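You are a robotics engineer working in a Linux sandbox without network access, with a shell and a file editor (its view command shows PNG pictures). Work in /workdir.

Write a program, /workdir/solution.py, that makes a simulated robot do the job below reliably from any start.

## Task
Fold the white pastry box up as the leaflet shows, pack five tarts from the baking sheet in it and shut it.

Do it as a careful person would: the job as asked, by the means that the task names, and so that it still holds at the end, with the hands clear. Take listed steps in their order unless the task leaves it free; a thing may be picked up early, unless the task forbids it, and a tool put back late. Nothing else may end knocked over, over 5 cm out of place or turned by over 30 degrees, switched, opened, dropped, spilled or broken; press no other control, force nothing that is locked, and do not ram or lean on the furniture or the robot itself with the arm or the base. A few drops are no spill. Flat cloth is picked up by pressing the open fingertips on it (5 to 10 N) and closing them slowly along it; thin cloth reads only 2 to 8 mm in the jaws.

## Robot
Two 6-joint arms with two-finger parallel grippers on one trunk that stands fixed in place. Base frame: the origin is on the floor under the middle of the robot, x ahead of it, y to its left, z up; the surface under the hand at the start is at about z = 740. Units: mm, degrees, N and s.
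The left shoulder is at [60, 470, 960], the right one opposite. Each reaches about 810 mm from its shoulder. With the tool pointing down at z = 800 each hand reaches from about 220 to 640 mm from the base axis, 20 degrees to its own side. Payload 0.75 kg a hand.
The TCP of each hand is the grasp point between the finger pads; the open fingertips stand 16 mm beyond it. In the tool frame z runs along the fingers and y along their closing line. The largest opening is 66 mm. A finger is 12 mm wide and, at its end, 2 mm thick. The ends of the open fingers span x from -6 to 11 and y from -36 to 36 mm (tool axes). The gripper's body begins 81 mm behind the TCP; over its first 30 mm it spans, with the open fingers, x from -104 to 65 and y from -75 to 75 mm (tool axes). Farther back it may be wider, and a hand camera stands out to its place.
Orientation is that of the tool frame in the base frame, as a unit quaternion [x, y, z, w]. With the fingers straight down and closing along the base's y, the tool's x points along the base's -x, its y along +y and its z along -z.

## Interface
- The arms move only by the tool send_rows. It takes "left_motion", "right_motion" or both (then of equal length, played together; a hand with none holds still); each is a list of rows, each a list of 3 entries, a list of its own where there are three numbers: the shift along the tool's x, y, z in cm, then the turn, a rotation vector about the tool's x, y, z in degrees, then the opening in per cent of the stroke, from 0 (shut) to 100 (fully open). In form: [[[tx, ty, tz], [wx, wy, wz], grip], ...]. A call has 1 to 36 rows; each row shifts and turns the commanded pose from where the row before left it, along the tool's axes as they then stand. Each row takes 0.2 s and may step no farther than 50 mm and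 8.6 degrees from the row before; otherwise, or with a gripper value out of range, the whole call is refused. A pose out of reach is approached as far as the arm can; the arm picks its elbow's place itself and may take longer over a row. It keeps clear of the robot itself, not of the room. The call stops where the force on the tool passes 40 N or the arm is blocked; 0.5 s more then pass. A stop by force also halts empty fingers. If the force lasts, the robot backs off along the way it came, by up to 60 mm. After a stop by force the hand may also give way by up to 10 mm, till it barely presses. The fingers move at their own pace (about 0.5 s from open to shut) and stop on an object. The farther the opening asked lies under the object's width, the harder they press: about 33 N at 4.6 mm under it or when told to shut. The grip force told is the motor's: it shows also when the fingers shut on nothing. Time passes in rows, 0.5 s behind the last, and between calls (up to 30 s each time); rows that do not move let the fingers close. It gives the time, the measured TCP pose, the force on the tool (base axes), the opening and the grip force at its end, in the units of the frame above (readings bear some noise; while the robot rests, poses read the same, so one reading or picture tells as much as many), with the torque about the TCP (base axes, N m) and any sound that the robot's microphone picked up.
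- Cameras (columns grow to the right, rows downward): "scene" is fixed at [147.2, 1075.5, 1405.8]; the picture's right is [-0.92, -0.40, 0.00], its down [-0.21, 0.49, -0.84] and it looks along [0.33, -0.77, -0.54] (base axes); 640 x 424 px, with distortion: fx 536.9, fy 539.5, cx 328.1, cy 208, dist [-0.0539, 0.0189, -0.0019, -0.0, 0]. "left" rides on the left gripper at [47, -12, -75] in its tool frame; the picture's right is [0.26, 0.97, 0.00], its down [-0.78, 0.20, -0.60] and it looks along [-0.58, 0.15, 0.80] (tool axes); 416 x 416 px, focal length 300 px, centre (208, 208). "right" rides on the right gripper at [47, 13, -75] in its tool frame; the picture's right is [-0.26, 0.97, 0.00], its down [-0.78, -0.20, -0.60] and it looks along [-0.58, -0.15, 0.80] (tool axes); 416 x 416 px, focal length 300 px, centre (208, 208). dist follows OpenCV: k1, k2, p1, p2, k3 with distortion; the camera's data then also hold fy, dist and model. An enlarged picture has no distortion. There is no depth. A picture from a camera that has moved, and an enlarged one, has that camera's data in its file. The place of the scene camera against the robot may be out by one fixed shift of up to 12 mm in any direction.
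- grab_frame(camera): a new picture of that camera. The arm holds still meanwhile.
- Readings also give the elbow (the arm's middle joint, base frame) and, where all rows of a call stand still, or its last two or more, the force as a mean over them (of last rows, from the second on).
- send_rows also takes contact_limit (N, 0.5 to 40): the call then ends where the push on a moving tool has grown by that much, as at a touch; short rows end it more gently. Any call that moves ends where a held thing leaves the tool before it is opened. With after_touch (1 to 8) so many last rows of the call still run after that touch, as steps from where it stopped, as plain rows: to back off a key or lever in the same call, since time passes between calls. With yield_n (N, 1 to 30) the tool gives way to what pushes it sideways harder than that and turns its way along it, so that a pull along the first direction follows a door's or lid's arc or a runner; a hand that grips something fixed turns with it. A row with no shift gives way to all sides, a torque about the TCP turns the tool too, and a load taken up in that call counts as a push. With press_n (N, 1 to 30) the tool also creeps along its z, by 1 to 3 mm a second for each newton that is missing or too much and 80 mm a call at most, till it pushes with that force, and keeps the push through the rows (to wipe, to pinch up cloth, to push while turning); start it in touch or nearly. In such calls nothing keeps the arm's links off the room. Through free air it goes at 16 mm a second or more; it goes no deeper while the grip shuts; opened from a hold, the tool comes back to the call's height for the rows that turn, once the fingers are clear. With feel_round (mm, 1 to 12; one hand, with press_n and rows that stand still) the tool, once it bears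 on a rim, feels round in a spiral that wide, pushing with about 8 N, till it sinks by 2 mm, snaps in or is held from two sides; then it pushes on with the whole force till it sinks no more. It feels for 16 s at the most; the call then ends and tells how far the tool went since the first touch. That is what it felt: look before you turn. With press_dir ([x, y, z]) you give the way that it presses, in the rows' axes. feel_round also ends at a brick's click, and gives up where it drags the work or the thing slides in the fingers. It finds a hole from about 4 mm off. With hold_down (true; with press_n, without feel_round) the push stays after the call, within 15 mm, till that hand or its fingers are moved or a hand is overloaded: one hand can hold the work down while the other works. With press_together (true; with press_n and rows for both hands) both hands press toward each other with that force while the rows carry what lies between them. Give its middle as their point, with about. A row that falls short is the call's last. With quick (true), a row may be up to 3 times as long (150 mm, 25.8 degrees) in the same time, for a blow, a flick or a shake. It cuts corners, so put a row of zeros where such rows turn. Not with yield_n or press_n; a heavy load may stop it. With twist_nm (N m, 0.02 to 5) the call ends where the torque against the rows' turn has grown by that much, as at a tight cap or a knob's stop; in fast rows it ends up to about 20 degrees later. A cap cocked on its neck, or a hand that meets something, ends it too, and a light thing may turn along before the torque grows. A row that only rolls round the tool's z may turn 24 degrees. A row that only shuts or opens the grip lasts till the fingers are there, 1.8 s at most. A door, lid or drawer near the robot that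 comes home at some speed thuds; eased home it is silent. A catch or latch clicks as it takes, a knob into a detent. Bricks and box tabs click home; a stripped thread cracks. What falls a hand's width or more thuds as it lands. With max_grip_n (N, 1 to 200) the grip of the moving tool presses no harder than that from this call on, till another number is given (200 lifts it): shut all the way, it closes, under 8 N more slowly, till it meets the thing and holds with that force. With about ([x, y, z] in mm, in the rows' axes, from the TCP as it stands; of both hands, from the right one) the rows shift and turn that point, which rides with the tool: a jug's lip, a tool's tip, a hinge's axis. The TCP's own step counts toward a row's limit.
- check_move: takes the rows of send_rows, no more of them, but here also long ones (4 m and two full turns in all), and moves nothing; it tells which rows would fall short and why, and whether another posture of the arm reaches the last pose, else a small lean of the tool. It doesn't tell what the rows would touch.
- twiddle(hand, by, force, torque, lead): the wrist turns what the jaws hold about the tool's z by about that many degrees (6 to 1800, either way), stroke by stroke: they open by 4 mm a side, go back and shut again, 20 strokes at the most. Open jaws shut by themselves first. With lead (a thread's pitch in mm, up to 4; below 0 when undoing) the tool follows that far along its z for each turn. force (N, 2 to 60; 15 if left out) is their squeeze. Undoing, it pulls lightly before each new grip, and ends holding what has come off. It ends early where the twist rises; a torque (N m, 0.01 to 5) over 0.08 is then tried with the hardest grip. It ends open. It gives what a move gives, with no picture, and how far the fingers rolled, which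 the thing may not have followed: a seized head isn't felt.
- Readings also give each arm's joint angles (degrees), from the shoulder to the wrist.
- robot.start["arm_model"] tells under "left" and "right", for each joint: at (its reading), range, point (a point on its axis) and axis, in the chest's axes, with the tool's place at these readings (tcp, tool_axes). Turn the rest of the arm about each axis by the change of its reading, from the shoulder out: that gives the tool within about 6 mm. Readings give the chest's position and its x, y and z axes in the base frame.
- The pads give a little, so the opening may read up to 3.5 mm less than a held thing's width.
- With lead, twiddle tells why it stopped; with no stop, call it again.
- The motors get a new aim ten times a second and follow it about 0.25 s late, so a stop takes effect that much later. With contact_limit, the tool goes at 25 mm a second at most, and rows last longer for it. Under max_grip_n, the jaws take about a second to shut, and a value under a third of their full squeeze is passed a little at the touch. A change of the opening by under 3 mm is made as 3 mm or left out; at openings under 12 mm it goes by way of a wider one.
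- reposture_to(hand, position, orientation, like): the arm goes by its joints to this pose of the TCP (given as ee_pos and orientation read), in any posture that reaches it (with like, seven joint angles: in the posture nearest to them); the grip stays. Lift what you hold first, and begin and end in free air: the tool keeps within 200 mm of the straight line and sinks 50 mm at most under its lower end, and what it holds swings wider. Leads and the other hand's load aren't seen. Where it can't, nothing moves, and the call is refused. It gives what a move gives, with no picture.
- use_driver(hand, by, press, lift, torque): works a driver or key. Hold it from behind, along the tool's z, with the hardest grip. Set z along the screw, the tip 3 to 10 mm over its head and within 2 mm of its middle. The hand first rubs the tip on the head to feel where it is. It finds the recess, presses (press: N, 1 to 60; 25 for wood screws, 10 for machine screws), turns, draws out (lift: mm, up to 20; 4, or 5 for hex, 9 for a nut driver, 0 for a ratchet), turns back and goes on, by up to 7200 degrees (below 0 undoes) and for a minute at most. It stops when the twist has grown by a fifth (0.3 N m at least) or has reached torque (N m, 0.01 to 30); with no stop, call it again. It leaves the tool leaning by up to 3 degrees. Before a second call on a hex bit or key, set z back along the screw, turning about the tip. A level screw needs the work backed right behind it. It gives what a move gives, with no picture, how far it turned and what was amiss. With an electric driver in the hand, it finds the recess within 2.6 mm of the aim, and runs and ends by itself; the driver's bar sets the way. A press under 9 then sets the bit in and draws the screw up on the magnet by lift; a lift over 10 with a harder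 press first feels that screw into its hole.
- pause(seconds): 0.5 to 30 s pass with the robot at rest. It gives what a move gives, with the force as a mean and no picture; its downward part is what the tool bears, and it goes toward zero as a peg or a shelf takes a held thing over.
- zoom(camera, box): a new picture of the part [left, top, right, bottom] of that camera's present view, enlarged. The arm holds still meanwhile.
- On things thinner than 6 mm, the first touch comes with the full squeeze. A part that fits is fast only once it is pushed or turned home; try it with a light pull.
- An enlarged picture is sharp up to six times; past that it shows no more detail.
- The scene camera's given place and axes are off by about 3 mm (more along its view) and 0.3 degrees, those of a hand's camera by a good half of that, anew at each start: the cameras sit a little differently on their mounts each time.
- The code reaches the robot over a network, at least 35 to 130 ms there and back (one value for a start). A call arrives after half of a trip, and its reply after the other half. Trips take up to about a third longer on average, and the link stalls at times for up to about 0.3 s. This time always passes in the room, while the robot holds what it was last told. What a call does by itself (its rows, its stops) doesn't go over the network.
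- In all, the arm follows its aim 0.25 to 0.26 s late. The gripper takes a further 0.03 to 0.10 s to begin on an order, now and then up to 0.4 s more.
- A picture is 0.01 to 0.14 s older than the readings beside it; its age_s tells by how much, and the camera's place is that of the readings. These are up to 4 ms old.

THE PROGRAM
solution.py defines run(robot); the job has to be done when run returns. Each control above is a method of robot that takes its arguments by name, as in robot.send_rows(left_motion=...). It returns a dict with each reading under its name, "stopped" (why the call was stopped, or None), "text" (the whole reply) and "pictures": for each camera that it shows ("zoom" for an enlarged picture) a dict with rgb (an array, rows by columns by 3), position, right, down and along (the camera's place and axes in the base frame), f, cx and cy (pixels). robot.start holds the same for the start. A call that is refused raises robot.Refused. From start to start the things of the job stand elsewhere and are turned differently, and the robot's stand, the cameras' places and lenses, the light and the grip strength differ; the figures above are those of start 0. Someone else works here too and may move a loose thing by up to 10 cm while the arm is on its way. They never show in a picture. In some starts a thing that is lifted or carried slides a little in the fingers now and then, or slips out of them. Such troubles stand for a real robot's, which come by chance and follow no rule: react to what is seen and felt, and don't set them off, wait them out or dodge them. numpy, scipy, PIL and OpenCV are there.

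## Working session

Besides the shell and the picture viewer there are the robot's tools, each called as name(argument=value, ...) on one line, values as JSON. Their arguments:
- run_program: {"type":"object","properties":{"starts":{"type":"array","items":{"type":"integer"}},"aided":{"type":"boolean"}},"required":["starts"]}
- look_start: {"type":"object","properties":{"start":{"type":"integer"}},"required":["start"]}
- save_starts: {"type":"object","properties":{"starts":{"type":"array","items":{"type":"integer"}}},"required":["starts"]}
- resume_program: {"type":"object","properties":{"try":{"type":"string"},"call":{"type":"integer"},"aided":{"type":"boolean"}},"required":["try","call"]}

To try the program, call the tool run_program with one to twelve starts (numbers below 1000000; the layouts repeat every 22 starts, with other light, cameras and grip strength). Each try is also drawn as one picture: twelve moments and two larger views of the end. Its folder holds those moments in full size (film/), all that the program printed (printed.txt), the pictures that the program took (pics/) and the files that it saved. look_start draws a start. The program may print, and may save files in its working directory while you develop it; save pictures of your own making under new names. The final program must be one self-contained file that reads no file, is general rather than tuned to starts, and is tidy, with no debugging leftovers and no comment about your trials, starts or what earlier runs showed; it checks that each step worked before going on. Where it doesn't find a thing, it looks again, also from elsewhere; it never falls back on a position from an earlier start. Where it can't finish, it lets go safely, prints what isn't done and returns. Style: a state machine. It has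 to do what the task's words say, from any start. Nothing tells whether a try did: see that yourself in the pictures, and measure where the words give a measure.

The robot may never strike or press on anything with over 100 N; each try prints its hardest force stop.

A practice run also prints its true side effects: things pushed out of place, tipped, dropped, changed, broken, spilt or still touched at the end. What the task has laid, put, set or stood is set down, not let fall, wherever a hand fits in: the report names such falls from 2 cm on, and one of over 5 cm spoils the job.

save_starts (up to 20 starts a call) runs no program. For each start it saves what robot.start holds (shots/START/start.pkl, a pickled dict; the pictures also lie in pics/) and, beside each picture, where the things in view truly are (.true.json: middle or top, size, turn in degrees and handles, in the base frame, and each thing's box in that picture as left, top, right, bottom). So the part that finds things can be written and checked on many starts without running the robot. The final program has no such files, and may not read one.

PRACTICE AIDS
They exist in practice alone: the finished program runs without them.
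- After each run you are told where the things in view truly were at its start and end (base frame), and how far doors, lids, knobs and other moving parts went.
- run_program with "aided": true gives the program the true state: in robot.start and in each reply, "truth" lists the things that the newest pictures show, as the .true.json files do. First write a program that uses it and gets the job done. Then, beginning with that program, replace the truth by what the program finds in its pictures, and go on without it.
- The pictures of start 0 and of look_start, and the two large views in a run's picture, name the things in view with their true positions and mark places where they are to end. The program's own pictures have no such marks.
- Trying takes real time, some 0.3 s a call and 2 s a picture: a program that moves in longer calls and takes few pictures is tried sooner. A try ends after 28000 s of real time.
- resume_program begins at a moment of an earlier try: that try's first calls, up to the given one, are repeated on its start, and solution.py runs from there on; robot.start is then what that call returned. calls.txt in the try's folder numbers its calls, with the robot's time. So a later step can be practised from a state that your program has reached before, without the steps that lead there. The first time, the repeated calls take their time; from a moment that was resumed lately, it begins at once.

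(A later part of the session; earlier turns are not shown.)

```bash
cd /workdir && cat src/d_hands.py dev/h.py dev/calib.py dev/e15.py dev/b.sh
```

```text
# ---------------------------------------------------------------- what the hands can do

SIGN = {'left': 1, 'right': -1}
OTHER = {'left': 'right', 'right': 'left'}
FINGER = (FULL_GAP + TIP_THICKNESS) / 2


def unit(degrees):
    return np.array([np.cos(np.radians(degrees)), np.sin(np.radians(degrees))])


def bearing(vector):
    return np.degrees(np.arctan2(vector[1], vector[0]))


def wrapped(degrees):
    return (degrees + 180) % 360 - 180


def touch(frame, point, turn, push=(0, 0, 0), opening=None, offset=0.0):
    """A stop with the fingertips, or the one at this offset along the closing line, on a point of the frame."""
    tip = np.array([TIP_X, offset, TIP_Z])
    return Stop(frame @ pose(point - turn @ tip, turn), opening, frame[:3, :3] @ push, tip)


def reaching(hand, point, yaw=0, least=0):
    """The tool's turn that leans away from the shoulder just enough to reach a point near the table."""
    way = point[:2] - (60, 470 * SIGN[hand])
    return tool(yaw, max(least, np.degrees(np.arcsin(np.clip((np.linalg.norm(way) - 550) / 216, 0, 1)))), bearing(way))


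def crease_frame(box, name, along=0.0):
    """A frame on a crease of the floor: x runs along the crease, y outward and z up."""
    axis = AXES[INDEX[name]]
    return box @ from_axes(PIVOTS[INDEX[name]] + along * np.abs(axis), axis, np.cross((0, 0, 1), axis), (0, 0, 1))


def polar(angle, radial, tangential=0.0):
    """In a crease's frame: so far along a panel that stands at this angle, and so far toward its inner face."""
    return np.r_[0, radial * unit(angle) + tangential * unit(angle + 90)]


class Hands(Rig):
    """Moves of both hands at the box."""
    HOLD = 22

    def __init__(self, robot):
        super().__init__(robot)
        self.holding = None

    @property
    def box(self):
        return self.belief.box_pose()

    def lookout(self, hand, target=(0, 0, 0), distance=340):
        return self.viewpoint(hand, tool(-50 * SIGN[hand], 16, -80 * SIGN[hand]), apply(self.box, target), distance)

    def rise(self, mm=90):
        """Both hands stop pushing and come straight up to this height over the table."""
        self.holding, plans = None, {}
        for hand in HANDS:
            place = self.bound_for(hand)
            plans[hand] = self.plan(hand, [pose((0, 0, max(0, TABLE + mm - place[2, 3]))) @ place])
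        self.play(plans)

    def stand_back(self, target=(0, 0, 0), distance=340):
        self.rise()
        self.play({hand: self.plan(hand, [self.lookout(hand, target, distance)], 42, 7.5) for hand in HANDS})

    def inspect(self, target=(0, 0, 0), distance=340):
        """Stand back and look with both hands, widening the search till the box is made out."""
        self.stand_back(target, distance)
        for mm, degrees in ((5, 3), (15, 8)):
            self.belief.doubt_box(mm, degrees)
            if any([self.look(hand) for hand in HANDS]):
                return
        raise Trouble('the box is not in sight')

    def hold(self, hand, spot, lean=33, yaw=0):
        """Pin the floor to the table with the shut fingers."""
        box, turn = self.box, tool(yaw, lean, -75 * SIGN[hand])
        self.move(hand, *[touch(box, (*spot, w), turn, opening=0) for w in (80, 12)], max_grip_n=200)
        self.settle(hand)
        self.move(hand, touch(box, (*spot, 3), turn), touch(box, (*spot, 3), turn, (0, 0, -self.HOLD)), mm=5)
        self.holding = hand

    def work(self, hand, stops, mm=5, **options):
        """Move one hand through these stops while the holding hand leans against its push."""
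        plans = {hand: self.plan(hand, stops, mm)}
        if self.holding:
            arm, place = self.arms[self.holding], self.bound_for(self.holding)
            plans[self.holding] = [(arm.goal, Stop(place, push=np.r_[-0.6 * wrench[:2], -self.HOLD]).wrench, 0)
                                   for _, wrench, _ in plans[hand]]
        self.play(plans, **options)

    def drag(self, spots, goal, press=9):
        """Press open fingertips on these spots of the card and slide the box to the goal pose."""
        box, ways = self.box, {}
        for hand, spot in spots.items():
            way = apply(goal, (*spot, 0)) - apply(box, (*spot, 0))
            push = 0.3 * press * way / (np.linalg.norm(way) + 1) - (0, 0, press)

            def at(frame, w, force=(0, 0, 0)):
                point = apply(frame, (*spot, w))
                return touch(np.eye(4), point, reaching(hand, point, least=18 * (len(spots) - 1)), force, 0)
            ways[hand] = [[at(box, 80), at(box, 14)], [at(box, 2.5), at(box, 2.5, (0, 0, -press))],
                          [at(frame, 2.5, push) for frame in [box] + between(box, goal, 10, 2)]
                          + [at(goal, 2.5, (0, 0, -press)), at(goal, 14)]]
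        for part, mm in enumerate((35, 5, 15)):
            self.play({hand: self.plan(hand, way[part], mm) for hand, way in ways.items()}, max_grip_n=200)
        self.belief.expect_box(*goal[:2, 3], bearing(goal[:2, 0]), 8, 3 if len(spots) > 1 else 12)

    def aside(self, hand):
        self.move(hand, pose((300, 250 * SIGN[hand], 970), tool(-30 * SIGN[hand])), mm=42)

    def place_box(self, x, y):
        """Slide the box to a place with its lid pointing ahead: from afar with one hand, then with both."""
        for _ in range(4):
            here, heading = self.box[:3, 3], bearing(self.box[:2, 0])
            if np.hypot(here[0] - x, here[1] - y) < 14 and abs(heading) < 5:
                return
            if np.hypot(here[0] - x, here[1] - y) > 70 or abs(heading) < 3:
                self.aside('right')
                self.drag({'left': (30, 0)}, pose((x, y, here[2]), rz(heading)))
            else:
                hand = 'left' if heading > 0 else 'right'
                self.drag({hand: (160, 60 * SIGN[hand]), OTHER[hand]: (-15, -35 * SIGN[hand])}, pose((x, y, here[2])))
            self.inspect()
            self.probe('dragged')
        raise Trouble('the box does not stay where it is pushed')

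    def poke(self, hand, frame, turn, finger, length, push, lift, end):
        """Lift a flat panel by the friction of one fingertip on its edge."""
        def at(point, force=(0, 0, 0)):
            return touch(frame, np.array(point, float), turn, force, FULL_GAP, finger * FINGER)
        self.move(hand, at((0, length + 12, 70)), at((0, length + 12, 10)), max_grip_n=200)
        self.settle(hand)
        self.work(hand, [at((0, length + 12, -1)), at((0, length + 12, -1), (0, 0, -3)),
                         at((0, length, -1), (0, -4, -3)), at((0, length, -1), (0, -push, -2))], 3)
        self.work(hand, [at(polar(a, length, -1), polar(a, -push, lift * min(1, a / 15)))
                         for a in np.arange(2, end + 1, 4)], 4)
        self.work(hand, [at(polar(end, length)), at(polar(end, length + 14)), at(polar(end / 2, length + 18))], 10)

    def raise_side(self, hand, along=-10):
        sign, name = SIGN[hand], 'sideL' if hand == 'left' else 'sideR'
        frame, turn = crease_frame(self.box, name, along), tool(90 - 90 * sign, 50, -90)

        def at(point, force=(0, 0, 0)):
            return touch(frame, np.array(point, float), turn, force, FULL_GAP, sign * FINGER)
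        self.hold(OTHER[hand], (along, -8 * sign))
        if self.belief.angle(name) < 15:
            self.poke(hand, frame, turn, sign, 45, 15, 6, 55)
        else:
            self.move(hand, at((0, 62, 70)), max_grip_n=200)
        self.probe('poked')
        self.work(hand, [at((0, 60, 4)), at((0, 40, 4))], 10)
        self.work(hand, [at(polar(a, 32, -4), polar(a, 0, min(7, a / 8))) for a in range(30, 143, 7)])
        self.wait(6)
        self.probe('over')
        self.work(hand, [at(polar(a, 32, -4)) for a in range(128, 60, -10)] + [at((0, 35, 45)), at((0, 35, 80))], 10)
        self.belief.expect_angle(name, 70, 20)

    def turn_ear(self, hand, end):
        sign, letter = SIGN[hand], 'L' if hand == 'left' else 'R'
        name, box = 'ear' + ('B' if end > 0 else 'F') + letter, self.box
        side = panel_frames(self.belief.angles)[INDEX['side' + letter]]
        turn = tool(0, 15, -65 * sign)

        def at(angle, force=0.0, up=0.0, off=11.0):
            def spoke(radial, tangential):
                out, inward = radial * unit(angle) + tangential * unit(angle + 90)
                return side[:3, :3] @ (end * out, 0, inward)
            return touch(box, apply(side, (71 * end, 123 * sign, 0)) + spoke(33, -off) + (0, 0, up), turn,
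                         spoke(0, force), 0)
        start = self.belief.angle(name)
        self.move(hand, at(start, up=70, off=22), at(start, off=22))
        self.work(hand, [at(a, 2.5) for a in np.linspace(start, 152, 16)], 6)
        self.wait(4)
        self.probe(name)
        self.work(hand, [at(130), at(105), at(80), at(75, up=70)], 12)
        self.belief.expect_angle(name, 80, 20)

# ---- dev harness
import pickle, time, os, glob, traceback
np.set_printoptions(precision=1,suppress=True,linewidth=220)
def log(*a):
    with open('log.txt','a') as f: print(*a,file=f)
class Counted:
    def __init__(s,r): s.r=r; s.n=0; s.start=r.start; s.Refused=r.Refused; s.truth=[]; s.known={}
    def __getattr__(s,k):
        def f(**kw):
            out=getattr(s.r,k)(**kw); s.n+=1
            if out.get('pictures') and 'truth' in out:
                s.truth=out['truth']; s.known.update({t['name']:t for t in s.truth})
            snd=[l for l in out.get('text','').split('\n') if not l.startswith(('left_','right_','clock','chest','taken','stops so far')) and 'allow a turn' not in l]
            if snd and k not in('zoom','grab_frame'): log('   >>',s.n,str(snd)[:230])
            return out
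        return f
TN={'sideL':'left side','sideR':'right side','earFL':'left front ear','earFR':'right front ear','earBL':'left back ear','earBR':'right back ear','front':'front wall','top':'wall top','inner':'inner wall','back':'back wall','lid':'lid','flap':'lid flap','wingL':'left lid wing','wingR':'right lid wing'}
def tang(g,n): return g.robot.known.get('white pastry box '+TN[n],{}).get('now',0)
def tbox(g):
    t=g.robot.known.get('white pastry box'); return f"[{t['centre'][0]:.0f},{t['centre'][1]:.0f},{t['yaw']+90:.0f}"+(f",tilt{t['tilt']}]" if t['tilt'] else ']') if t else '[?]'
def tstr(g,names=TN): return tbox(g)+' '+' '.join(f'{n}={tang(g,n):.0f}' for n in names if abs(tang(g,n))>1.5)
def bstr(g):
    b=g.belief
    return f"box{b.x[b.BOX][[0,1,5]].round()}{tbox(g)} "+' '.join(f'{n}={tang(g,n):.0f}'+(f'(seen {b.angle(n):.0f})' if abs(b.angle(n)-tang(g,n))>3 else '') for n in TN if max(abs(b.angle(n)),abs(tang(g,n)))>2.5)
_measure=Belief.measure; NPIC=[0]
def measure(s,view,q):
    f=_measure(s,view,q); NPIC[0]+=1
    im=cv2.resize(view.rgb,None,fx=1.5,fy=1.5)
    if f:
        for p,ok in zip(f.pixels,f.matched): cv2.circle(im,tuple(int(v) for v in (p+.5)*1.5),1,(0,0,255) if ok else (255,0,0),-1)
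    cv2.imwrite(f'fit{NPIC[0]:03d}_{view.camera}.jpg',im[...,::-1])
    return f
Belief.measure=measure
def mark(g,name):
    b=g.belief; r=g.robot
    pickle.dump(dict(n=r.n,known=r.known,x=b.x,P=b.P,mounts=b.mounts,kin={h:k.__dict__ for h,k in b.arms.items()},arms={h:{k:v for k,v in a.__dict__.items() if k!='kinematics'} for h,a in g.arms.items()},extra={k:v for k,v in g.__dict__.items() if k not in('robot','belief','arms','reply')}),open(f'mark_{name}.pkl','wb'))
    log(f'MARK {name} call {r.n} t={g.reply["clock"]:.0f}',bstr(g))
def restore(robot,run,name,cls=None):
    d=pickle.load(open(glob.glob(f'/workdir/runs/{run}*/mark_{name}.pkl')[0],'rb')); cls=cls or Hands
    g=cls.__new__(cls); g.robot=Counted(robot); g.robot.n=d['n']; g.robot.known=d.get('known',{}); g.reply=robot.start; b=g.belief=Belief.__new__(Belief)
    b.x,b.P,b.mounts,b.arms=d['x'],d['P'],d['mounts'],{}; g.arms={}
    for h in HANDS:
        k=b.arms[h]=Kinematics.__new__(Kinematics); k.__dict__=d['kin'][h]; g.arms[h]=Arm(k); g.arms[h].__dict__.update(d['arms'][h])
    g.__dict__.update(d['extra'])
    return g
def which(robot,runs,name):
    """the mark among these runs whose hands stand where this resumed try begins"""
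    best=(1e9,None)
    for f in sum([glob.glob(f'/workdir/runs/{r}*/mark_{name}.pkl') for r in runs.split()],[]):
        d=pickle.load(open(f,'rb')); best=min(best,(sum(np.abs(np.degrees(d['arms'][h]['q'])-np.array(robot.start[h+'_joint angles'])[Kinematics.JOINTS]).sum() for h in HANDS),f.split('/')[-2]))
    log('from',best[1],name,round(best[0],1)); return best[1]
def shot(g,tag,pt=(0,0,20),w=90):
    v=g.view('scene')[0]
    c=v.pixels(apply(inv(g.belief.camera_pose(v,None))@g.belief.box_pose(),pt)); c=np.clip(c,(w,w*.66),(640-w,424-w*.66))
    p=g.robot.zoom(camera='scene',box=[int(c[0]-w),int(c[1]-w*.66),int(c[0]+w),int(c[1]+w*.66)])['pictures']['zoom']
    im=(255*(p['rgb']/255)**.7).astype(np.uint8); NPIC[0]+=1; cv2.putText(im,f'{NPIC[0]} {tag}',(5,20),0,.6,(255,255,0),2)
    cv2.imwrite(f'snap{NPIC[0]:03d}.jpg',im[...,::-1])
LAST={}; SHOT=[True]
def probe(g,tag,**k):
    if SHOT[0]: shot(g,tag,**k)
    else: g.view('scene')
    Bi=inv(g.box); o=[]
    for h in HANDS:
        a=g.arms[h]
        if g.at(h)[2,3]<860 or np.abs(a.wrench).max()>0: o.append(f"{h[0]}:lag{apply(Bi@g.bound_for(h),(2,0,16))-apply(Bi@g.at(h),(2,0,16))} F{np.array(g.reply[h+'_wrist_force']).round()} g{a.gap:.0f}")
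    ch=[n for n in TN if abs(tang(g,n)-LAST.get(n,0))>2.5]; LAST.update({n:tang(g,n) for n in ch})
    log(f'  {NPIC[0]}',tag,tbox(g),*[f'{n}={tang(g,n):.0f}' for n in ch],*o)
Hands.probe=probe
def step(g,name,f,*a,look=True,**k):
    try: f(*a,**k)
    except Trouble as e: log('TROUBLE',e); g.probe('trouble')
    if look: g.inspect(); mark(g,name)
def guarded(f):
    def run(robot):
        try: f(robot)
        except Exception: log(traceback.format_exc()[-700:])
    return run
def keep(g,hand,name):
    v,q=g.view(hand); pickle.dump(dict(pic=dict(rgb=v.rgb,position=v.told[:3,3],right=v.told[:3,0],down=v.told[:3,1],along=v.told[:3,2],f=v.focal[0],cx=208,cy=208),camera=g.belief.camera_pose(v,q),truth=g.robot.truth,gap=g.arms[hand].gap,hand=hand),open(f'keep_{name}.pkl','wb'))
PARK={'left':pose([300,400,980],tool(-20)),'right':pose([330,-250,980],tool(20))}
def calib(g):
    b=g.belief; v=View('scene',g.robot.start['pictures']['scene']); p,sc=find_blank(v,v.told)
    b.expect_box(*p,8,3); b.absorb(v,None,b.measure(v,None))
    g.swing('right',PARK['right']); g.swing('left',g.viewpoint('left',tool(-20),apply(b.box_pose(),(0,0,0)),300))
    for h,views in (('left',[(-20,0,0,(0,0),300),(20,20,180,(-40,40),220),(-60,10,-60,(120,-40),230),(-100,15,-100,(0,-60),230),(30,20,-90,(-20,-20),250),(0,0,0,(0,-60),170)]),
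                    ('right',[(75,25,70,(0,-40),380),(30,30,70,(60,-80),260),(120,25,70,(-30,-60),280),(75,15,70,(-30,-110),260)])):
        for yaw,lean,tw,t,d in views:
            T=g.viewpoint(h,tool(yaw,lean,tw),apply(b.box_pose(),(*t,0)),d)
            try: g.move(h,T,mm=42,degrees=7.5)
            except Trouble as e: log(e); continue
            f=g.look(h)
            if not f: log(h,'no fit')
        g.move(h,PARK[h])
def park(g):
    g.move('right',g.viewpoint('right',tool(45,-15,45),np.array([440,-130,745.]),370)); keep(g,'right','over')
    t=g.robot.known['baking sheet']; S=pose((*t['centre'][:2],740),rz(t['yaw'])); tarts=np.array([x['centre'] for x in g.robot.truth if x['name']=='tart'])
    g.move('right',g.viewpoint('right',tool(45,-10,45),S[:3,3],300)); keep(g,'right','sheet')
    corners=apply(S,[(a*85,b*125,0) for a in (1,-1) for b in (1,-1)]); shift=np.array([400-S[0,3],min(0,-215-corners[:,1].max()),0])
    best=(-1e9,)
    for n,(a,b) in ((0,(83,0)),(0,(83,39)),(0,(83,-39)),(180,(-83,0)),(180,(-83,39)),(180,(-83,-39)),(90,(0,123)),(-90,(0,-123))):
        inner=apply(S,np.r_[np.array([a,b])-12*unit(n),0]); room=np.linalg.norm(tarts[:,:2]-inner[:2],axis=1).min()
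        best=max(best,(min(room,48)*10-apply(S,(a,b,0))[1],n,a,b))
    _,n,a,b=best; yaw=(n+t['yaw']+90-30+90)%180-90+30; turn=tool(yaw); p=apply(S,(a,b,5)); W=np.eye(4); log('sheet',t['centre'],t['yaw'],'grip',a,b,'yaw',yaw,'shift',shift)
    g.move('right',touch(W,p+(0,0,70),turn,opening=26),touch(W,p+(0,0,15),turn),max_grip_n=200); g.settle('right')
    g.move('right',touch(W,p,turn),touch(W,p,turn,(0,0,-4)),mm=4); g.grip('right',0); g.grip('right',0); g.probe('rim',pt=apply(inv(g.box),p))
    g.move('right',touch(W,p,turn),touch(W,p+shift,turn),mm=12); g.probe('parked',pt=apply(inv(g.box),p+shift)); g.grip('right',20)
    g.move('right',touch(W,p+shift+(0,0,80),turn),g.viewpoint('right',tool(10,-10,10),S[:3,3]+shift,300)); keep(g,'right','parked'); t=g.robot.known['baking sheet']; log('sheet',t['centre'],t['yaw'])
    g.move('right',PARK['right'])
O=[]
def flush(*a): log(*a,*O); O.clear()
def rec(g,h,frame,off,name,tag=''):
    T=inv(frame)@g.at(h); p=apply(T,(TIP_X,off,16)); F=frame[:3,:3].T@np.array(g.reply[h+'_wrist_force']); H=apply(inv(frame)@g.at(OTHER[h]),(TIP_X,0,16)); g.robot.grab_frame(camera=h)
    O.append(f'[{tag}a{tang(g,name):.1f} tip{p[1]:.1f},{p[2]:.1f} F{F[1]:.0f},{F[2]:.0f} H{H[1]:.0f}]'); return tang(g,name)
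def vpoke(g,h,name,along,L,P,end,roll=9,parts=(6,14,22,32,44,56)):
    s=SIGN[h]; frame=crease_frame(g.box,name,along); turn=tool(90-90*s,roll,-90); off=s*33
    def at(point,force=(0,0,0)): return touch(frame,np.array(point,float),turn,force,66,off)
    g.move(h,at((0,L+6,70)),at((0,L+6,10)),max_grip_n=200); g.settle(h)
    g.work(h,[at((0,L+6,-1)),at((0,L+6,-1),(0,0,-5))],4); rec(g,h,frame,off,name,'land ')
    g.work(h,[at((0,L,-1),(0,-8,-4)),at((0,L,-1),(0,-P,-3))],3); rec(g,h,frame,off,name,'push ')
    a0=0
    for a1 in parts:
        g.work(h,[at(polar(a,L,-1),polar(a,-P*min(1,1.5-a/60),min(7,a/2.2))) for a in np.arange(a0+2,a1+1,2 if a0<30 else 4)],4); a0=a1
        a=rec(g,h,frame,off,name,f'{a1}:')
        if a<a1-15 or a1>=end: break
    g.work(h,[at(polar(a1,L)),at(polar(a1,L+14)),at(polar(a1/2,L+18))],10); a=rec(g,h,frame,off,name,'rest '); flush(name); return a
@guarded
def run(robot):
    g=restore(robot,which(robot,'032','cal'),'cal'); SHOT[0]=0
    for h in HANDS:
        name='side'+h[0].upper()
        def f():
            g.hold(OTHER[h],(-10,-35*SIGN[h]))
            for i in range(3):
                if vpoke(g,h,name,-10,45,18,56)>15: break
        try: f()
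        except Trouble as e: flush(e)
        g.view('scene'); g.belief.expect_angle(name,tang(g,name),2); g.inspect(); mark(g,name)
#!/bin/bash
cd /workdir; cat src/[a-d]_* dev/h.py dev/calib.py $(for f in "$@"; do echo dev/$f.py; done) > solution.py; python -m py_compile solution.py
```

```bash
cd /workdir && cat src/b_vision.py dev/e5.py dev/dry.py dev/d1.py
```

```text
# ---------------------------------------------------------------- pictures

def sample(image, pixels):
    pixels = pixels.astype(np.float32)
    return cv2.remap(image, pixels[..., 0], pixels[..., 1], cv2.INTER_LINEAR, borderMode=cv2.BORDER_REPLICATE)


class View:
    """A picture, with the measures that tell how well a model's edges lie on it."""

    def __init__(self, camera, picture):
        self.camera, self.rgb = camera, picture['rgb']
        self.told = from_axes(picture['position'], picture['right'], picture['down'], picture['along'])
        self.focal = np.array([picture['f'], picture.get('fy', picture['f'])])
        self.centre = np.array([picture['cx'], picture['cy']]) - 0.5
        self.size = np.array(self.rgb.shape[1::-1])
        if 'dist' in picture:
            K = np.array([[self.focal[0], 0, self.centre[0]], [0, self.focal[1], self.centre[1]], [0, 0, 1]])
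            self.rgb = cv2.undistort(self.rgb, K, np.array(picture['dist'], float))
        self.light = cv2.GaussianBlur(self.rgb[..., 0].astype(np.float32) + 12, (0, 0), 0.7)
        self.slopes = {}

    def slope(self, blur):
        """The direction in which the picture turns lighter, at this blur; short where it hardly does."""
        if blur not in self.slopes:
            smooth = cv2.GaussianBlur(np.log(self.light), (0, 0), blur)
            slope = np.dstack([cv2.Sobel(smooth, cv2.CV_32F, 1, 0), cv2.Sobel(smooth, cv2.CV_32F, 0, 1)]) / 8
            slope /= np.maximum(np.linalg.norm(slope, axis=2, keepdims=True), 0.06 / blur)
            slope[[0, -1]] = slope[:, [0, -1]] = 0
            self.slopes[blur] = slope
        return self.slopes[blur]

    def pixels(self, points):
        return points[..., :2] / np.maximum(points[..., 2:], 1) * self.focal + self.centre

    def inside(self, points, margin=3):
        pixels = self.pixels(points)
        return (points[..., 2] > 25) & (pixels > margin).all(-1) & (pixels < self.size - 1 - margin).all(-1)

    def normals(self, points, tangent, outward):
        pixels = self.pixels(points)
        along, out = self.pixels(points + tangent) - pixels, self.pixels(points + outward) - pixels
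        normal = along[..., ::-1] * (1, -1) / (np.linalg.norm(along, axis=-1, keepdims=True) + 1e-9)
        return normal * np.sign((normal * out).sum(-1, keepdims=True))

    def edges(self, box, angles):
        """The model's edge samples in the picture, for the box's pose in the camera's frame."""
        panel, points, tangent, outward, cut = visible_edges(angles, inv(box)[:3, 3])
        points, tangent, outward = apply(box, points), tangent @ box[:3, :3].T, outward @ box[:3, :3].T
        keep = self.inside(points)
        return panel[keep], points[keep], tangent[keep], outward[keep], cut[keep]

    def support(self, points, tangent, outward, blur=2):
        """From 0 to 1 for each sample: how plainly the picture turns darker outward there."""
        fall = -(sample(self.slope(blur), self.pixels(points)) * self.normals(points, tangent, outward)).sum(-1)
        return np.clip(fall, 0, 1) ** 4

    def best_move(self, box, angles, moves, blur=2):
        """The one of these moves (in the camera's frame) that lays the cut edges best on the picture."""
        _, points, tangent, outward, cut = self.edges(box, angles)
        pick = np.nonzero(cut)[0][::max(1, cut.sum() // 150)]
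        if not len(pick):
            return np.eye(4)
        R = moves[:, :3, :3].transpose(0, 2, 1)
        score = self.support(points[pick] @ R + moves[:, None, :3, 3], tangent[pick] @ R, outward[pick] @ R, blur)
        return moves[score.sum(1).argmax()]

    def offsets(self, pixels, normal, cut, reach):
        """How far along each normal the picture's edge lies, and how much that counts."""
        steps = np.arange(-reach - 1, reach + 1.01, 0.5)
        line = pixels[:, None] + steps[:, None] * normal[:, None]
        profile = sum(sample(self.light, line + k * normal[:, None, ::-1] * (1, -1)) for k in (-1.5, 0, 1.5))
        fall = (profile[:, :-2] - profile[:, 2:]) / profile.max(1, keepdims=True)
        fall, steps = np.where(cut[:, None], fall, np.abs(fall)), steps[2:-2]
        before, here, after = fall[:, :-2], fall[:, 1:-1], fall[:, 2:]
        merit = ((here >= before) & (here > after)) * np.minimum(here, 0.12) * np.exp(-0.7 * (steps / reach) ** 2)
        best = np.arange(len(pixels)), merit.argmax(1)
        a, b, c = before[best], here[best], after[best]
        offset = steps[best[1]] + np.clip(0.25 * (a - c) / np.minimum(a - 2 * b + c, -1e-6), -0.5, 0.5)
        return offset, np.clip((b - 0.015) / 0.06, 0, 1) * (merit[best] > 0) * np.where(cut, 1, 0.3)

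    def fit(self, box, angles, prior_box, prior_angles, prior_information):
        """Pull the model's edges onto the picture's. Gives pose, angles, their information and the matches."""
        for reach in (9, 6, 6, 4, 3, 3, 2.5):
            panel, points, tangent, outward, cut = self.edges(box, angles)
            if len(panel) < 10:
                return None
            normal = self.normals(points, tangent, outward)
            offset, weight = self.offsets(self.pixels(points), normal, cut, reach)
            pull = normal * self.focal / points[:, 2:]
            pull = np.c_[pull, -(pull * points[:, :2]).sum(1) / points[:, 2]]
            frames = box @ panel_frames(angles)
            axes = np.einsum('kij,kj->ki', frames[:, :3, :3], AXES)
            pivots = np.einsum('kij,kj->ki', frames[:, :3, :3], PIVOTS) + frames[:, :3, 3]
            swing = np.einsum('ni,nki->nk', pull, np.cross(axes, points[:, None] - pivots)) * CARRIED[panel]
            J = np.c_[pull, np.cross(points, pull), np.radians(swing)]
            strayed = np.r_[to_twist(box @ inv(prior_box)), angles - prior_angles]
            step = np.zeros(J.shape[1])
            for k in (2, 4, 6, 8):
                trust = J.T * weight / (1 + ((offset - J @ step) / max(0.6, reach / k)) ** 2) ** 2
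                step = np.linalg.solve(trust @ J + prior_information, trust @ offset - prior_information @ strayed)
            box, angles = from_twist(step) @ box, angles + step[6:]
        matched = (np.abs(offset - J @ step) < 1.2) & (weight > 0.2)
        return Fit(box, angles, trust @ J, panel, self.pixels(points), matched)

    def from_above(self, camera, height, low, high, cell):
        """The picture laid on a level plane (rows along y, columns along x), and where it has data."""
        x, y = np.meshgrid(np.arange(low[0], high[0], cell), np.arange(low[1], high[1], cell))
        points = apply(inv(camera), np.dstack([x, y, np.full(x.shape, height)]))
        return sample(self.rgb, self.pixels(points)).astype(np.float32), self.inside(points)


class Fit:
    def __init__(self, box, angles, information, panel, pixels, matched):
        self.box, self.angles, self.information = box, angles, information
        self.panel, self.pixels, self.matched = panel, pixels, matched

    def count(self, name):
        return int(self.matched[self.panel == INDEX[name]].sum())


def find_blank(view, camera):
    """The flat blank's x, y and heading anywhere on the table, with the share of its outline that shows."""
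    low, high, cell, radius = np.array([-150, -650]), np.array([1050, 950]), 4.0, 80
    top, seen = view.from_above(camera, TABLE + 2 * HALF_CARD, low, high, cell)
    top = cv2.GaussianBlur(top, (0, 0), 0.8) + 8
    greenness = np.log(top[..., 1] ** 2 / (top[..., 0] * top[..., 2]))
    green = (seen & (greenness > 0.3)).astype(np.float32)
    pale = (seen & (greenness < 0.3) & (top[..., 0] > 1.3 * np.median(top[..., 0][green > 0]))).astype(np.float32)
    shape = MASKS.max(0)
    best = (-np.inf,)
    for heading in range(-180, 180, 3):
        A = rz(heading)[:2, :2] / cell
        body = cv2.warpAffine(shape, np.c_[A, radius - A @ MASK_ORIGIN], (2 * radius + 1,) * 2)
        near = np.ones((7, 7), np.uint8)
        inner, outer = np.float32(body - cv2.erode(body, near)), np.float32(cv2.dilate(body, near) - body)
        score = cv2.filter2D(pale - green, -1, inner - outer + 0.15 * body, borderType=cv2.BORDER_CONSTANT)
        score /= (inner + outer + 0.15 * body).sum()
        row, col = np.unravel_index(score.argmax(), score.shape)
        best = max(best, (float(score[row, col]), low[0] + col * cell, low[1] + row * cell, heading))
    return best[1:], best[0]


# ---------------------------------------------------------------- what is known

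class Belief:
    """A Kalman filter over the errors of arms and cameras, the box's pose and its creases' angles."""
    OFFSETS = {'left': slice(0, 6), 'right': slice(15, 21)}
    BASE = {'left': slice(6, 9), 'right': slice(21, 24)}
    MOUNT = {'left': slice(9, 15), 'right': slice(24, 30), 'scene': slice(30, 36)}
    BOX, ANGLES = slice(36, 42), slice(42, 42 + len(PANELS))
    VIEW_NOISE = np.r_[[0.3] * 3, np.radians([0.07] * 3), [0.3] * len(PANELS)]

    def __init__(self, start):
        chest = np.array(start['chest position'])
        self.arms = {hand: Kinematics(start['arm_model'][hand], chest) for hand in HANDS}
        self.mounts = {hand: inv(self.arms[hand].tcp) @ View(hand, start['pictures'][hand]).told for hand in HANDS}
        arm = np.r_[np.radians([1, 1, 1, 2, 3, 3]), [4] * 3, [1.7] * 3, np.radians([0.2] * 3)]
        spread = np.r_[arm, arm, [8] * 3, np.radians([0.35] * 3), 1, 1, 0.05, 0.01, 0.01, 1, [0.01] * len(PANELS)]
        self.x, self.P = np.zeros(len(spread)), np.diag(spread ** 2)
        self.x[self.BOX][2] = TABLE + HALF_CARD

    def tool_pose(self, hand, q, x=None):
        x = self.x if x is None else x
        return pose(x[self.BASE[hand]]) @ self.arms[hand].forward(q + x[self.OFFSETS[hand]])

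    def joints_for(self, hand, goal, near):
        offsets = self.x[self.OFFSETS[hand]]
        q, miss = self.arms[hand].inverse(pose(-self.x[self.BASE[hand]]) @ goal, near + offsets)
        return q - offsets, miss

    def camera_pose(self, view, q, x=None):
        x = self.x if x is None else x
        mounted = view.told if q is None else self.tool_pose(view.camera, q, x) @ self.mounts[view.camera]
        return mounted @ from_twist(x[self.MOUNT[view.camera]])

    def box_pose(self, x=None):
        b = (self.x if x is None else x)[self.BOX]
        return pose(b[:3], rz(b[5]) @ ry(b[4]) @ rx(b[3]))

    @property
    def angles(self):
        return self.x[self.ANGLES]

    def angle(self, name):
        return self.angles[INDEX[name]]

    def _reset(self, i, value, spread):
        self.x[i], self.P[i], self.P[:, i] = value, 0, 0
        self.P[i, i] = spread ** 2

    def expect_box(self, x, y, heading, mm, degrees):
        for k, value, spread in ((0, x, mm), (1, y, mm), (5, heading, degrees)):
            self._reset(self.BOX.start + k, value, spread)

    def doubt_box(self, mm, degrees):
        for k, spread in ((0, mm), (1, mm), (5, degrees)):
            self.P[self.BOX.start + k, self.BOX.start + k] += spread ** 2

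    def expect_angle(self, name, value, spread):
        self._reset(self.ANGLES.start + INDEX[name], value, spread)

    def _seen_box(self, view, q, x):
        return inv(self.camera_pose(view, q, x)) @ self.box_pose(x)

    def _sensitivity(self, view, q, x):
        back = inv(self._seen_box(view, q, x))
        H = np.zeros((6 + len(PANELS), len(x)))
        H[6:, self.ANGLES] = np.eye(len(PANELS))
        for i, nudge in enumerate(np.eye(len(x))[:self.ANGLES.start] * 1e-5):
            H[:6, i] = to_twist(self._seen_box(view, q, x + nudge) @ back) / 1e-5
        return H

    def _search_turn(self, view, box, span):
        steps = np.arange(-span, span + 0.01, 0.7)
        turns = rot(np.radians([(a, b, c) for a in steps for b in steps for c in steps[::3]]))
        wrist = np.array([0, 0, -60.0])
        moves = np.array([pose(wrist - R @ wrist, R) for R in turns])
        return view.best_move(box, self.angles, moves) @ box

    def _search_place(self, view, box, mm, degrees):
        steps = np.linspace(-1, 1, 19)
        while True:
            cell = max(mm, 2 * degrees) / 9
            moves = np.array([pose(turn=rz(turn)) for turn in degrees * steps])[:, None].repeat(len(steps) ** 2, 1)
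            moves[:, :, :2, 3] = mm * np.dstack(np.meshgrid(steps, steps)).reshape(-1, 2)
            blur = max(2, round(0.6 * cell * view.focal[0] / np.linalg.norm(box[:3, 3])))
            box = view.best_move(box, self.angles, box @ moves.reshape(-1, 4, 4) @ inv(box), blur) @ box
            if cell < 3:
                return box
            mm, degrees = 2.5 * cell, 1.2 * cell

    def _search_angle(self, view, box, angles, i, span):
        best = (0, angles[i])
        for value in self.angles[i] + np.arange(-span, span + 0.01, 2.0):
            trial = angles.copy()
            trial[i] = value
            panel, points, tangent, outward, cut = view.edges(box, trial)
            own = cut & CARRIED[panel, i]
            if own.sum() > 3:
                support = view.support(points[None, own], tangent[None, own], outward[None, own])
                best = max(best, ((support - 0.15).sum() - ((value - self.angles[i]) / span) ** 2, value))
        angles[i] = best[1]

    def measure(self, view, q):
        """Fit the box to a picture, searching first along whatever is in doubt."""
        prior = self._seen_box(view, q, self.x)
        H = self._sensitivity(view, q, self.x)
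        S = H @ self.P @ H.T + np.diag(self.VIEW_NOISE ** 2)
        spread = np.sqrt(np.diag(self.P))
        box, angles = prior, self.angles.copy()
        tilt = np.degrees(np.sqrt(np.diag(H[3:6, :36] @ self.P[:36, :36] @ H[3:6, :36].T))).max()
        if tilt > 1.2:
            box = self._search_turn(view, box, 8.4)
        elif spread[self.BOX][:2].max() > 3.5:
            box = self._search_place(view, box, 2 * spread[self.BOX][:2].max(), 2 * spread[self.BOX][5])
        for i in np.nonzero(spread[self.ANGLES] > 4)[0]:
            self._search_angle(view, box, angles, i, 2 * spread[self.ANGLES][i])
        return view.fit(box, angles, prior, self.angles.copy(), np.linalg.inv(S))

    def absorb(self, view, q, fit):
        """Take a fit into the filter."""
        x = self.x
        for _ in range(2):
            H = self._sensitivity(view, q, x)
            S = H @ self.P @ H.T + np.diag(self.VIEW_NOISE ** 2)
            gain = self.P @ H.T @ np.linalg.inv(S)
            surprise = np.r_[to_twist(fit.box @ inv(self._seen_box(view, q, x))), fit.angles - x[self.ANGLES]]
            x = self.x + gain @ (surprise + H @ (x - self.x))
        P = self.P - gain @ (S - np.linalg.inv(np.linalg.inv(S) + fit.information)) @ gain.T
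        self.x, self.P = x, (P + P.T) / 2

def cs(a): return np.cos(np.radians(a)),np.sin(np.radians(a))
def run(robot):
    g=restore(robot,'010','hold'); b=g.belief
    def tip(p,R,y=0,F=(0,0,0),o=None):
        B=b.box_pose(); return Stop(B@pose(np.array(p)-R@np.array([TIP_X,y,TIP_Z]),R),B[:3,:3]@np.array(F,float),o)
    R=tool(0,50,-90); o=(TIP_X,34,TIP_Z)
    g.move('left',tip((0,158,80),R,34),tip((0,158,15),R,34));  state(g,'left','',o)
    g.move('left',tip((0,156,-1),R,34),tip((0,156,-1),R,34,(0,0,-3)),mm=3); state(g,'left','',o)
    g.move('left',tip((0,143,-1),R,34,(0,-5,-3)),mm=2); state(g,'left','',o)
    g.move('left',tip((0,141,-1),R,34,(0,-7,0)),mm=2); state(g,'left','',o); snap(g,(0,120,0),tag='push')
    def arc(a,r,f=0): c,s=cs(a); return tip((0,99+r*c,r*s),R,34,(0,-f*c,-f*s))
    for lo,hi in ((3,12),(15,28),(31,44),(47,56)):
        g.move('left',*[arc(a,42,7) for a in range(lo,hi,4)],mm=4); state(g,'left',hi,o); snap(g,(0,120,0),tag=hi)
    g.move('left',arc(55,58),tip((0,165,30),R,34),tip((0,160,5),R,34),mm=8); snap(g,(0,120,0),tag='free')
    for top in (90,120,135):
        g.move('left',tip((0,135,7),R,34),*[arc(a-5,30) for a in range(30,top+1,5)],mm=6); state(g,'left',top,o); snap(g,(0,120,0),tag=top)
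        g.move('left',*[arc(a,30) for a in range(top,25,-10)],tip((0,150,10),R,34),mm=8); snap(g,(0,120,0),tag='free')
        if top==90: mark(g,'w60')
    g.robot.pause(seconds=15); snap(g,(0,120,0),tag='later'); mark(g,'w')
import pickle,sys,glob,numpy as np
from scipy.spatial import cKDTree
exec(''.join(open(f).read() for f in sorted(glob.glob('src/[a-f]_*')))); np.set_printoptions(precision=0,suppress=True,linewidth=200)
def boxpts(x,y,z,d=7):
    a=[np.linspace(*r,max(2,int(abs(r[1]-r[0])/d)+1)) for r in (x,y,z)]; P=np.stack(np.meshgrid(*a,indexing='ij'),-1); m=np.ones(P.shape[:3],bool); m[1:-1,1:-1,1:-1]=0; return P[m]
BODY=np.vstack([boxpts((-25,25),(-75,75),(-103,-81)),boxpts((25,65),(-26,26),(-98,-74)),boxpts((-110,-62),(-23,23),(-142,-97)),boxpts((-62,-30),(-18,18),(-140,-108)),boxpts((-33,25),(-30,30),(-135,-103)),boxpts((-36,36),(-36,36),(-225,-135),10)])
def finger():
    o=[]
    for z in np.arange(16,-82,-5.):
        d=16-z; th=min(2.5+.4*d,30); x0=max(-3-.48*d,-35); x1=min(7+.25*d+(8 if d>62 else 0),30)
        if d>78: x0,x1=-20,20
        o+=[(x,y,z) for x in np.linspace(x0,x1,max(3,int((x1-x0)/6))) for y in (0,th)]+[(x,th/2,z) for x in (x0,x1)]
    return np.array(o)
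FP=finger()
def cloud(g,h,q,gap,skip=0):
    T=g.belief.tool_pose(h,q); f=FP[FP[:,2]<=16-skip]+(0,gap/2,0); _,pts,_=g.belief.arms[h].chain(q); w=apply(T,(0,0,-200)); e=pts[2]+(pts[3]-pts[2])*0; d=(w-e)/np.linalg.norm(w-e); a=np.cross(d,(0,0,1)); a/=np.linalg.norm(a); b=np.cross(a,d)
    arm=[w-d*s+32*(a*c+b*n) for s in range(-20,260,14) for c,n in map(unit,range(0,360,30))]
    return np.vstack([apply(T,np.vstack([BODY,f,f*(1,-1,1)])),arm])
PP=[(np.argwhere(m[::3,::3])[:,::-1]*3-MASK_ORIGIN) for m in MASKS]
class R: start=pickle.load(open('shots/0/start.pkl','rb'))
def dry(cls):
    class D(cls):
        def __init__(s):
            cls.__init__(s,R); s.rec={}; s.rows=0
            for a in s.arms.values(): a.gap=66
        def note(s,k,v,info=''):
            if k not in s.rec or v<s.rec[k][0]: s.rec[k]=(v,f'{s.rows}{info}')
        def play(s,plans,**o):
            for k in range(max(map(len,plans.values()))):
                s.rows+=1
                for h,rows in plans.items():
                    a=s.arms[h]; q,a.wrench,a.opening=rows[min(k,len(rows)-1)]; s.note('-jstep',-np.degrees(np.abs(q-a.q).max()),h[0]); a.q=a.goal=q; a.gap=a.opening
                    m=np.degrees(np.minimum(q-a.kinematics.limits[:,0],a.kinematics.limits[:,1]-q)); s.note('limit',m.min(),f'{h[0]}j{m.argmin()}'); s.note('sing',abs(np.degrees(q[4])),h[0])
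                    s.note('reach',612-np.linalg.norm(apply(s.at(h),(0,0,-200))-(60,470*SIGN[h],960)),h[0])
                C={h:cloud(s,h,a.q,a.opening,25) for h,a in s.arms.items()}
                s.note('hands',cKDTree(C['left']).query(C['right'],distance_upper_bound=150)[0].min())
                fr=s.box@panel_frames(s.belief.angles)
                for h in plans:
                    c=C[h]; s.note('table',c[:,2].min()-740,h[0]); s.note('platform',np.hypot(np.maximum(c[:,0]-182,0),np.maximum(c[:,2]-833,0)).min(),h[0]); t=cKDTree(c)
                    for i,n in enumerate(PANELS):
                        if n not in s.ignore: s.note('card',t.query(apply(fr[i],np.c_[PP[i],np.zeros(len(PP[i]))]),distance_upper_bound=60)[0].min()-1.5,h[0]+n)
        ignore=()
        def settle(s,*a,**k): pass
        def wait(s,t): s.rows+=int(t*5)
        def probe(s,*a,**k): pass
        def look(s,h): return True
        def swing(s,h,T): a=s.arms[h]; a.q=a.goal=s.belief.joints_for(h,T,a.kinematics.home)[0]
        def set(s,**k):
            for n,v in k.items(): s.belief.expect_angle(n,v,1)
        def do(s,name,f,*a,ignore=(),**k):
            s.rec={}; s.rows=0; s.ignore=ignore; err=''
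            try: f(*a,**k)
            except Trouble as e: err=e
            lim={'-jstep':-16,'limit':12,'sing':15,'reach':25,'hands':70,'table':8,'platform':25,'card':15}
            print(f'{name} [{s.rows}]',*[f'{k}={v:.0f}@{i}' for k,(v,i) in s.rec.items() if v<lim[k]],err)
    g=D(); g.belief.expect_box(375,40,0,1,1); g.swing('left',pose([300,400,980],tool(-20))); g.swing('right',pose([330,-250,980],tool(20))); return g
exec(open('dev/dry.py').read())
g=dry(Hands)
for p in ((323,147,32),(332,233,-32),(365,339,3),(252,225,2),(433,244,23)):
    g.belief.expect_box(*p,1,1); g.aside('right'); g.do('place',g.place_box,390,40)
for h in HANDS:
    g.do('side',g.raise_side,h); g.set(**{'side'+h[0].upper():78}); g.do('look',g.inspect)
for h in HANDS:
    g.do('hold',g.hold,OTHER[h],(0,-18*SIGN[h]))
    for e in (-1,1): g.do('ear',g.turn_ear,h,e,ignore=('earFL','earFR','earBL','earBR'))
    g.do('look',g.inspect)
```

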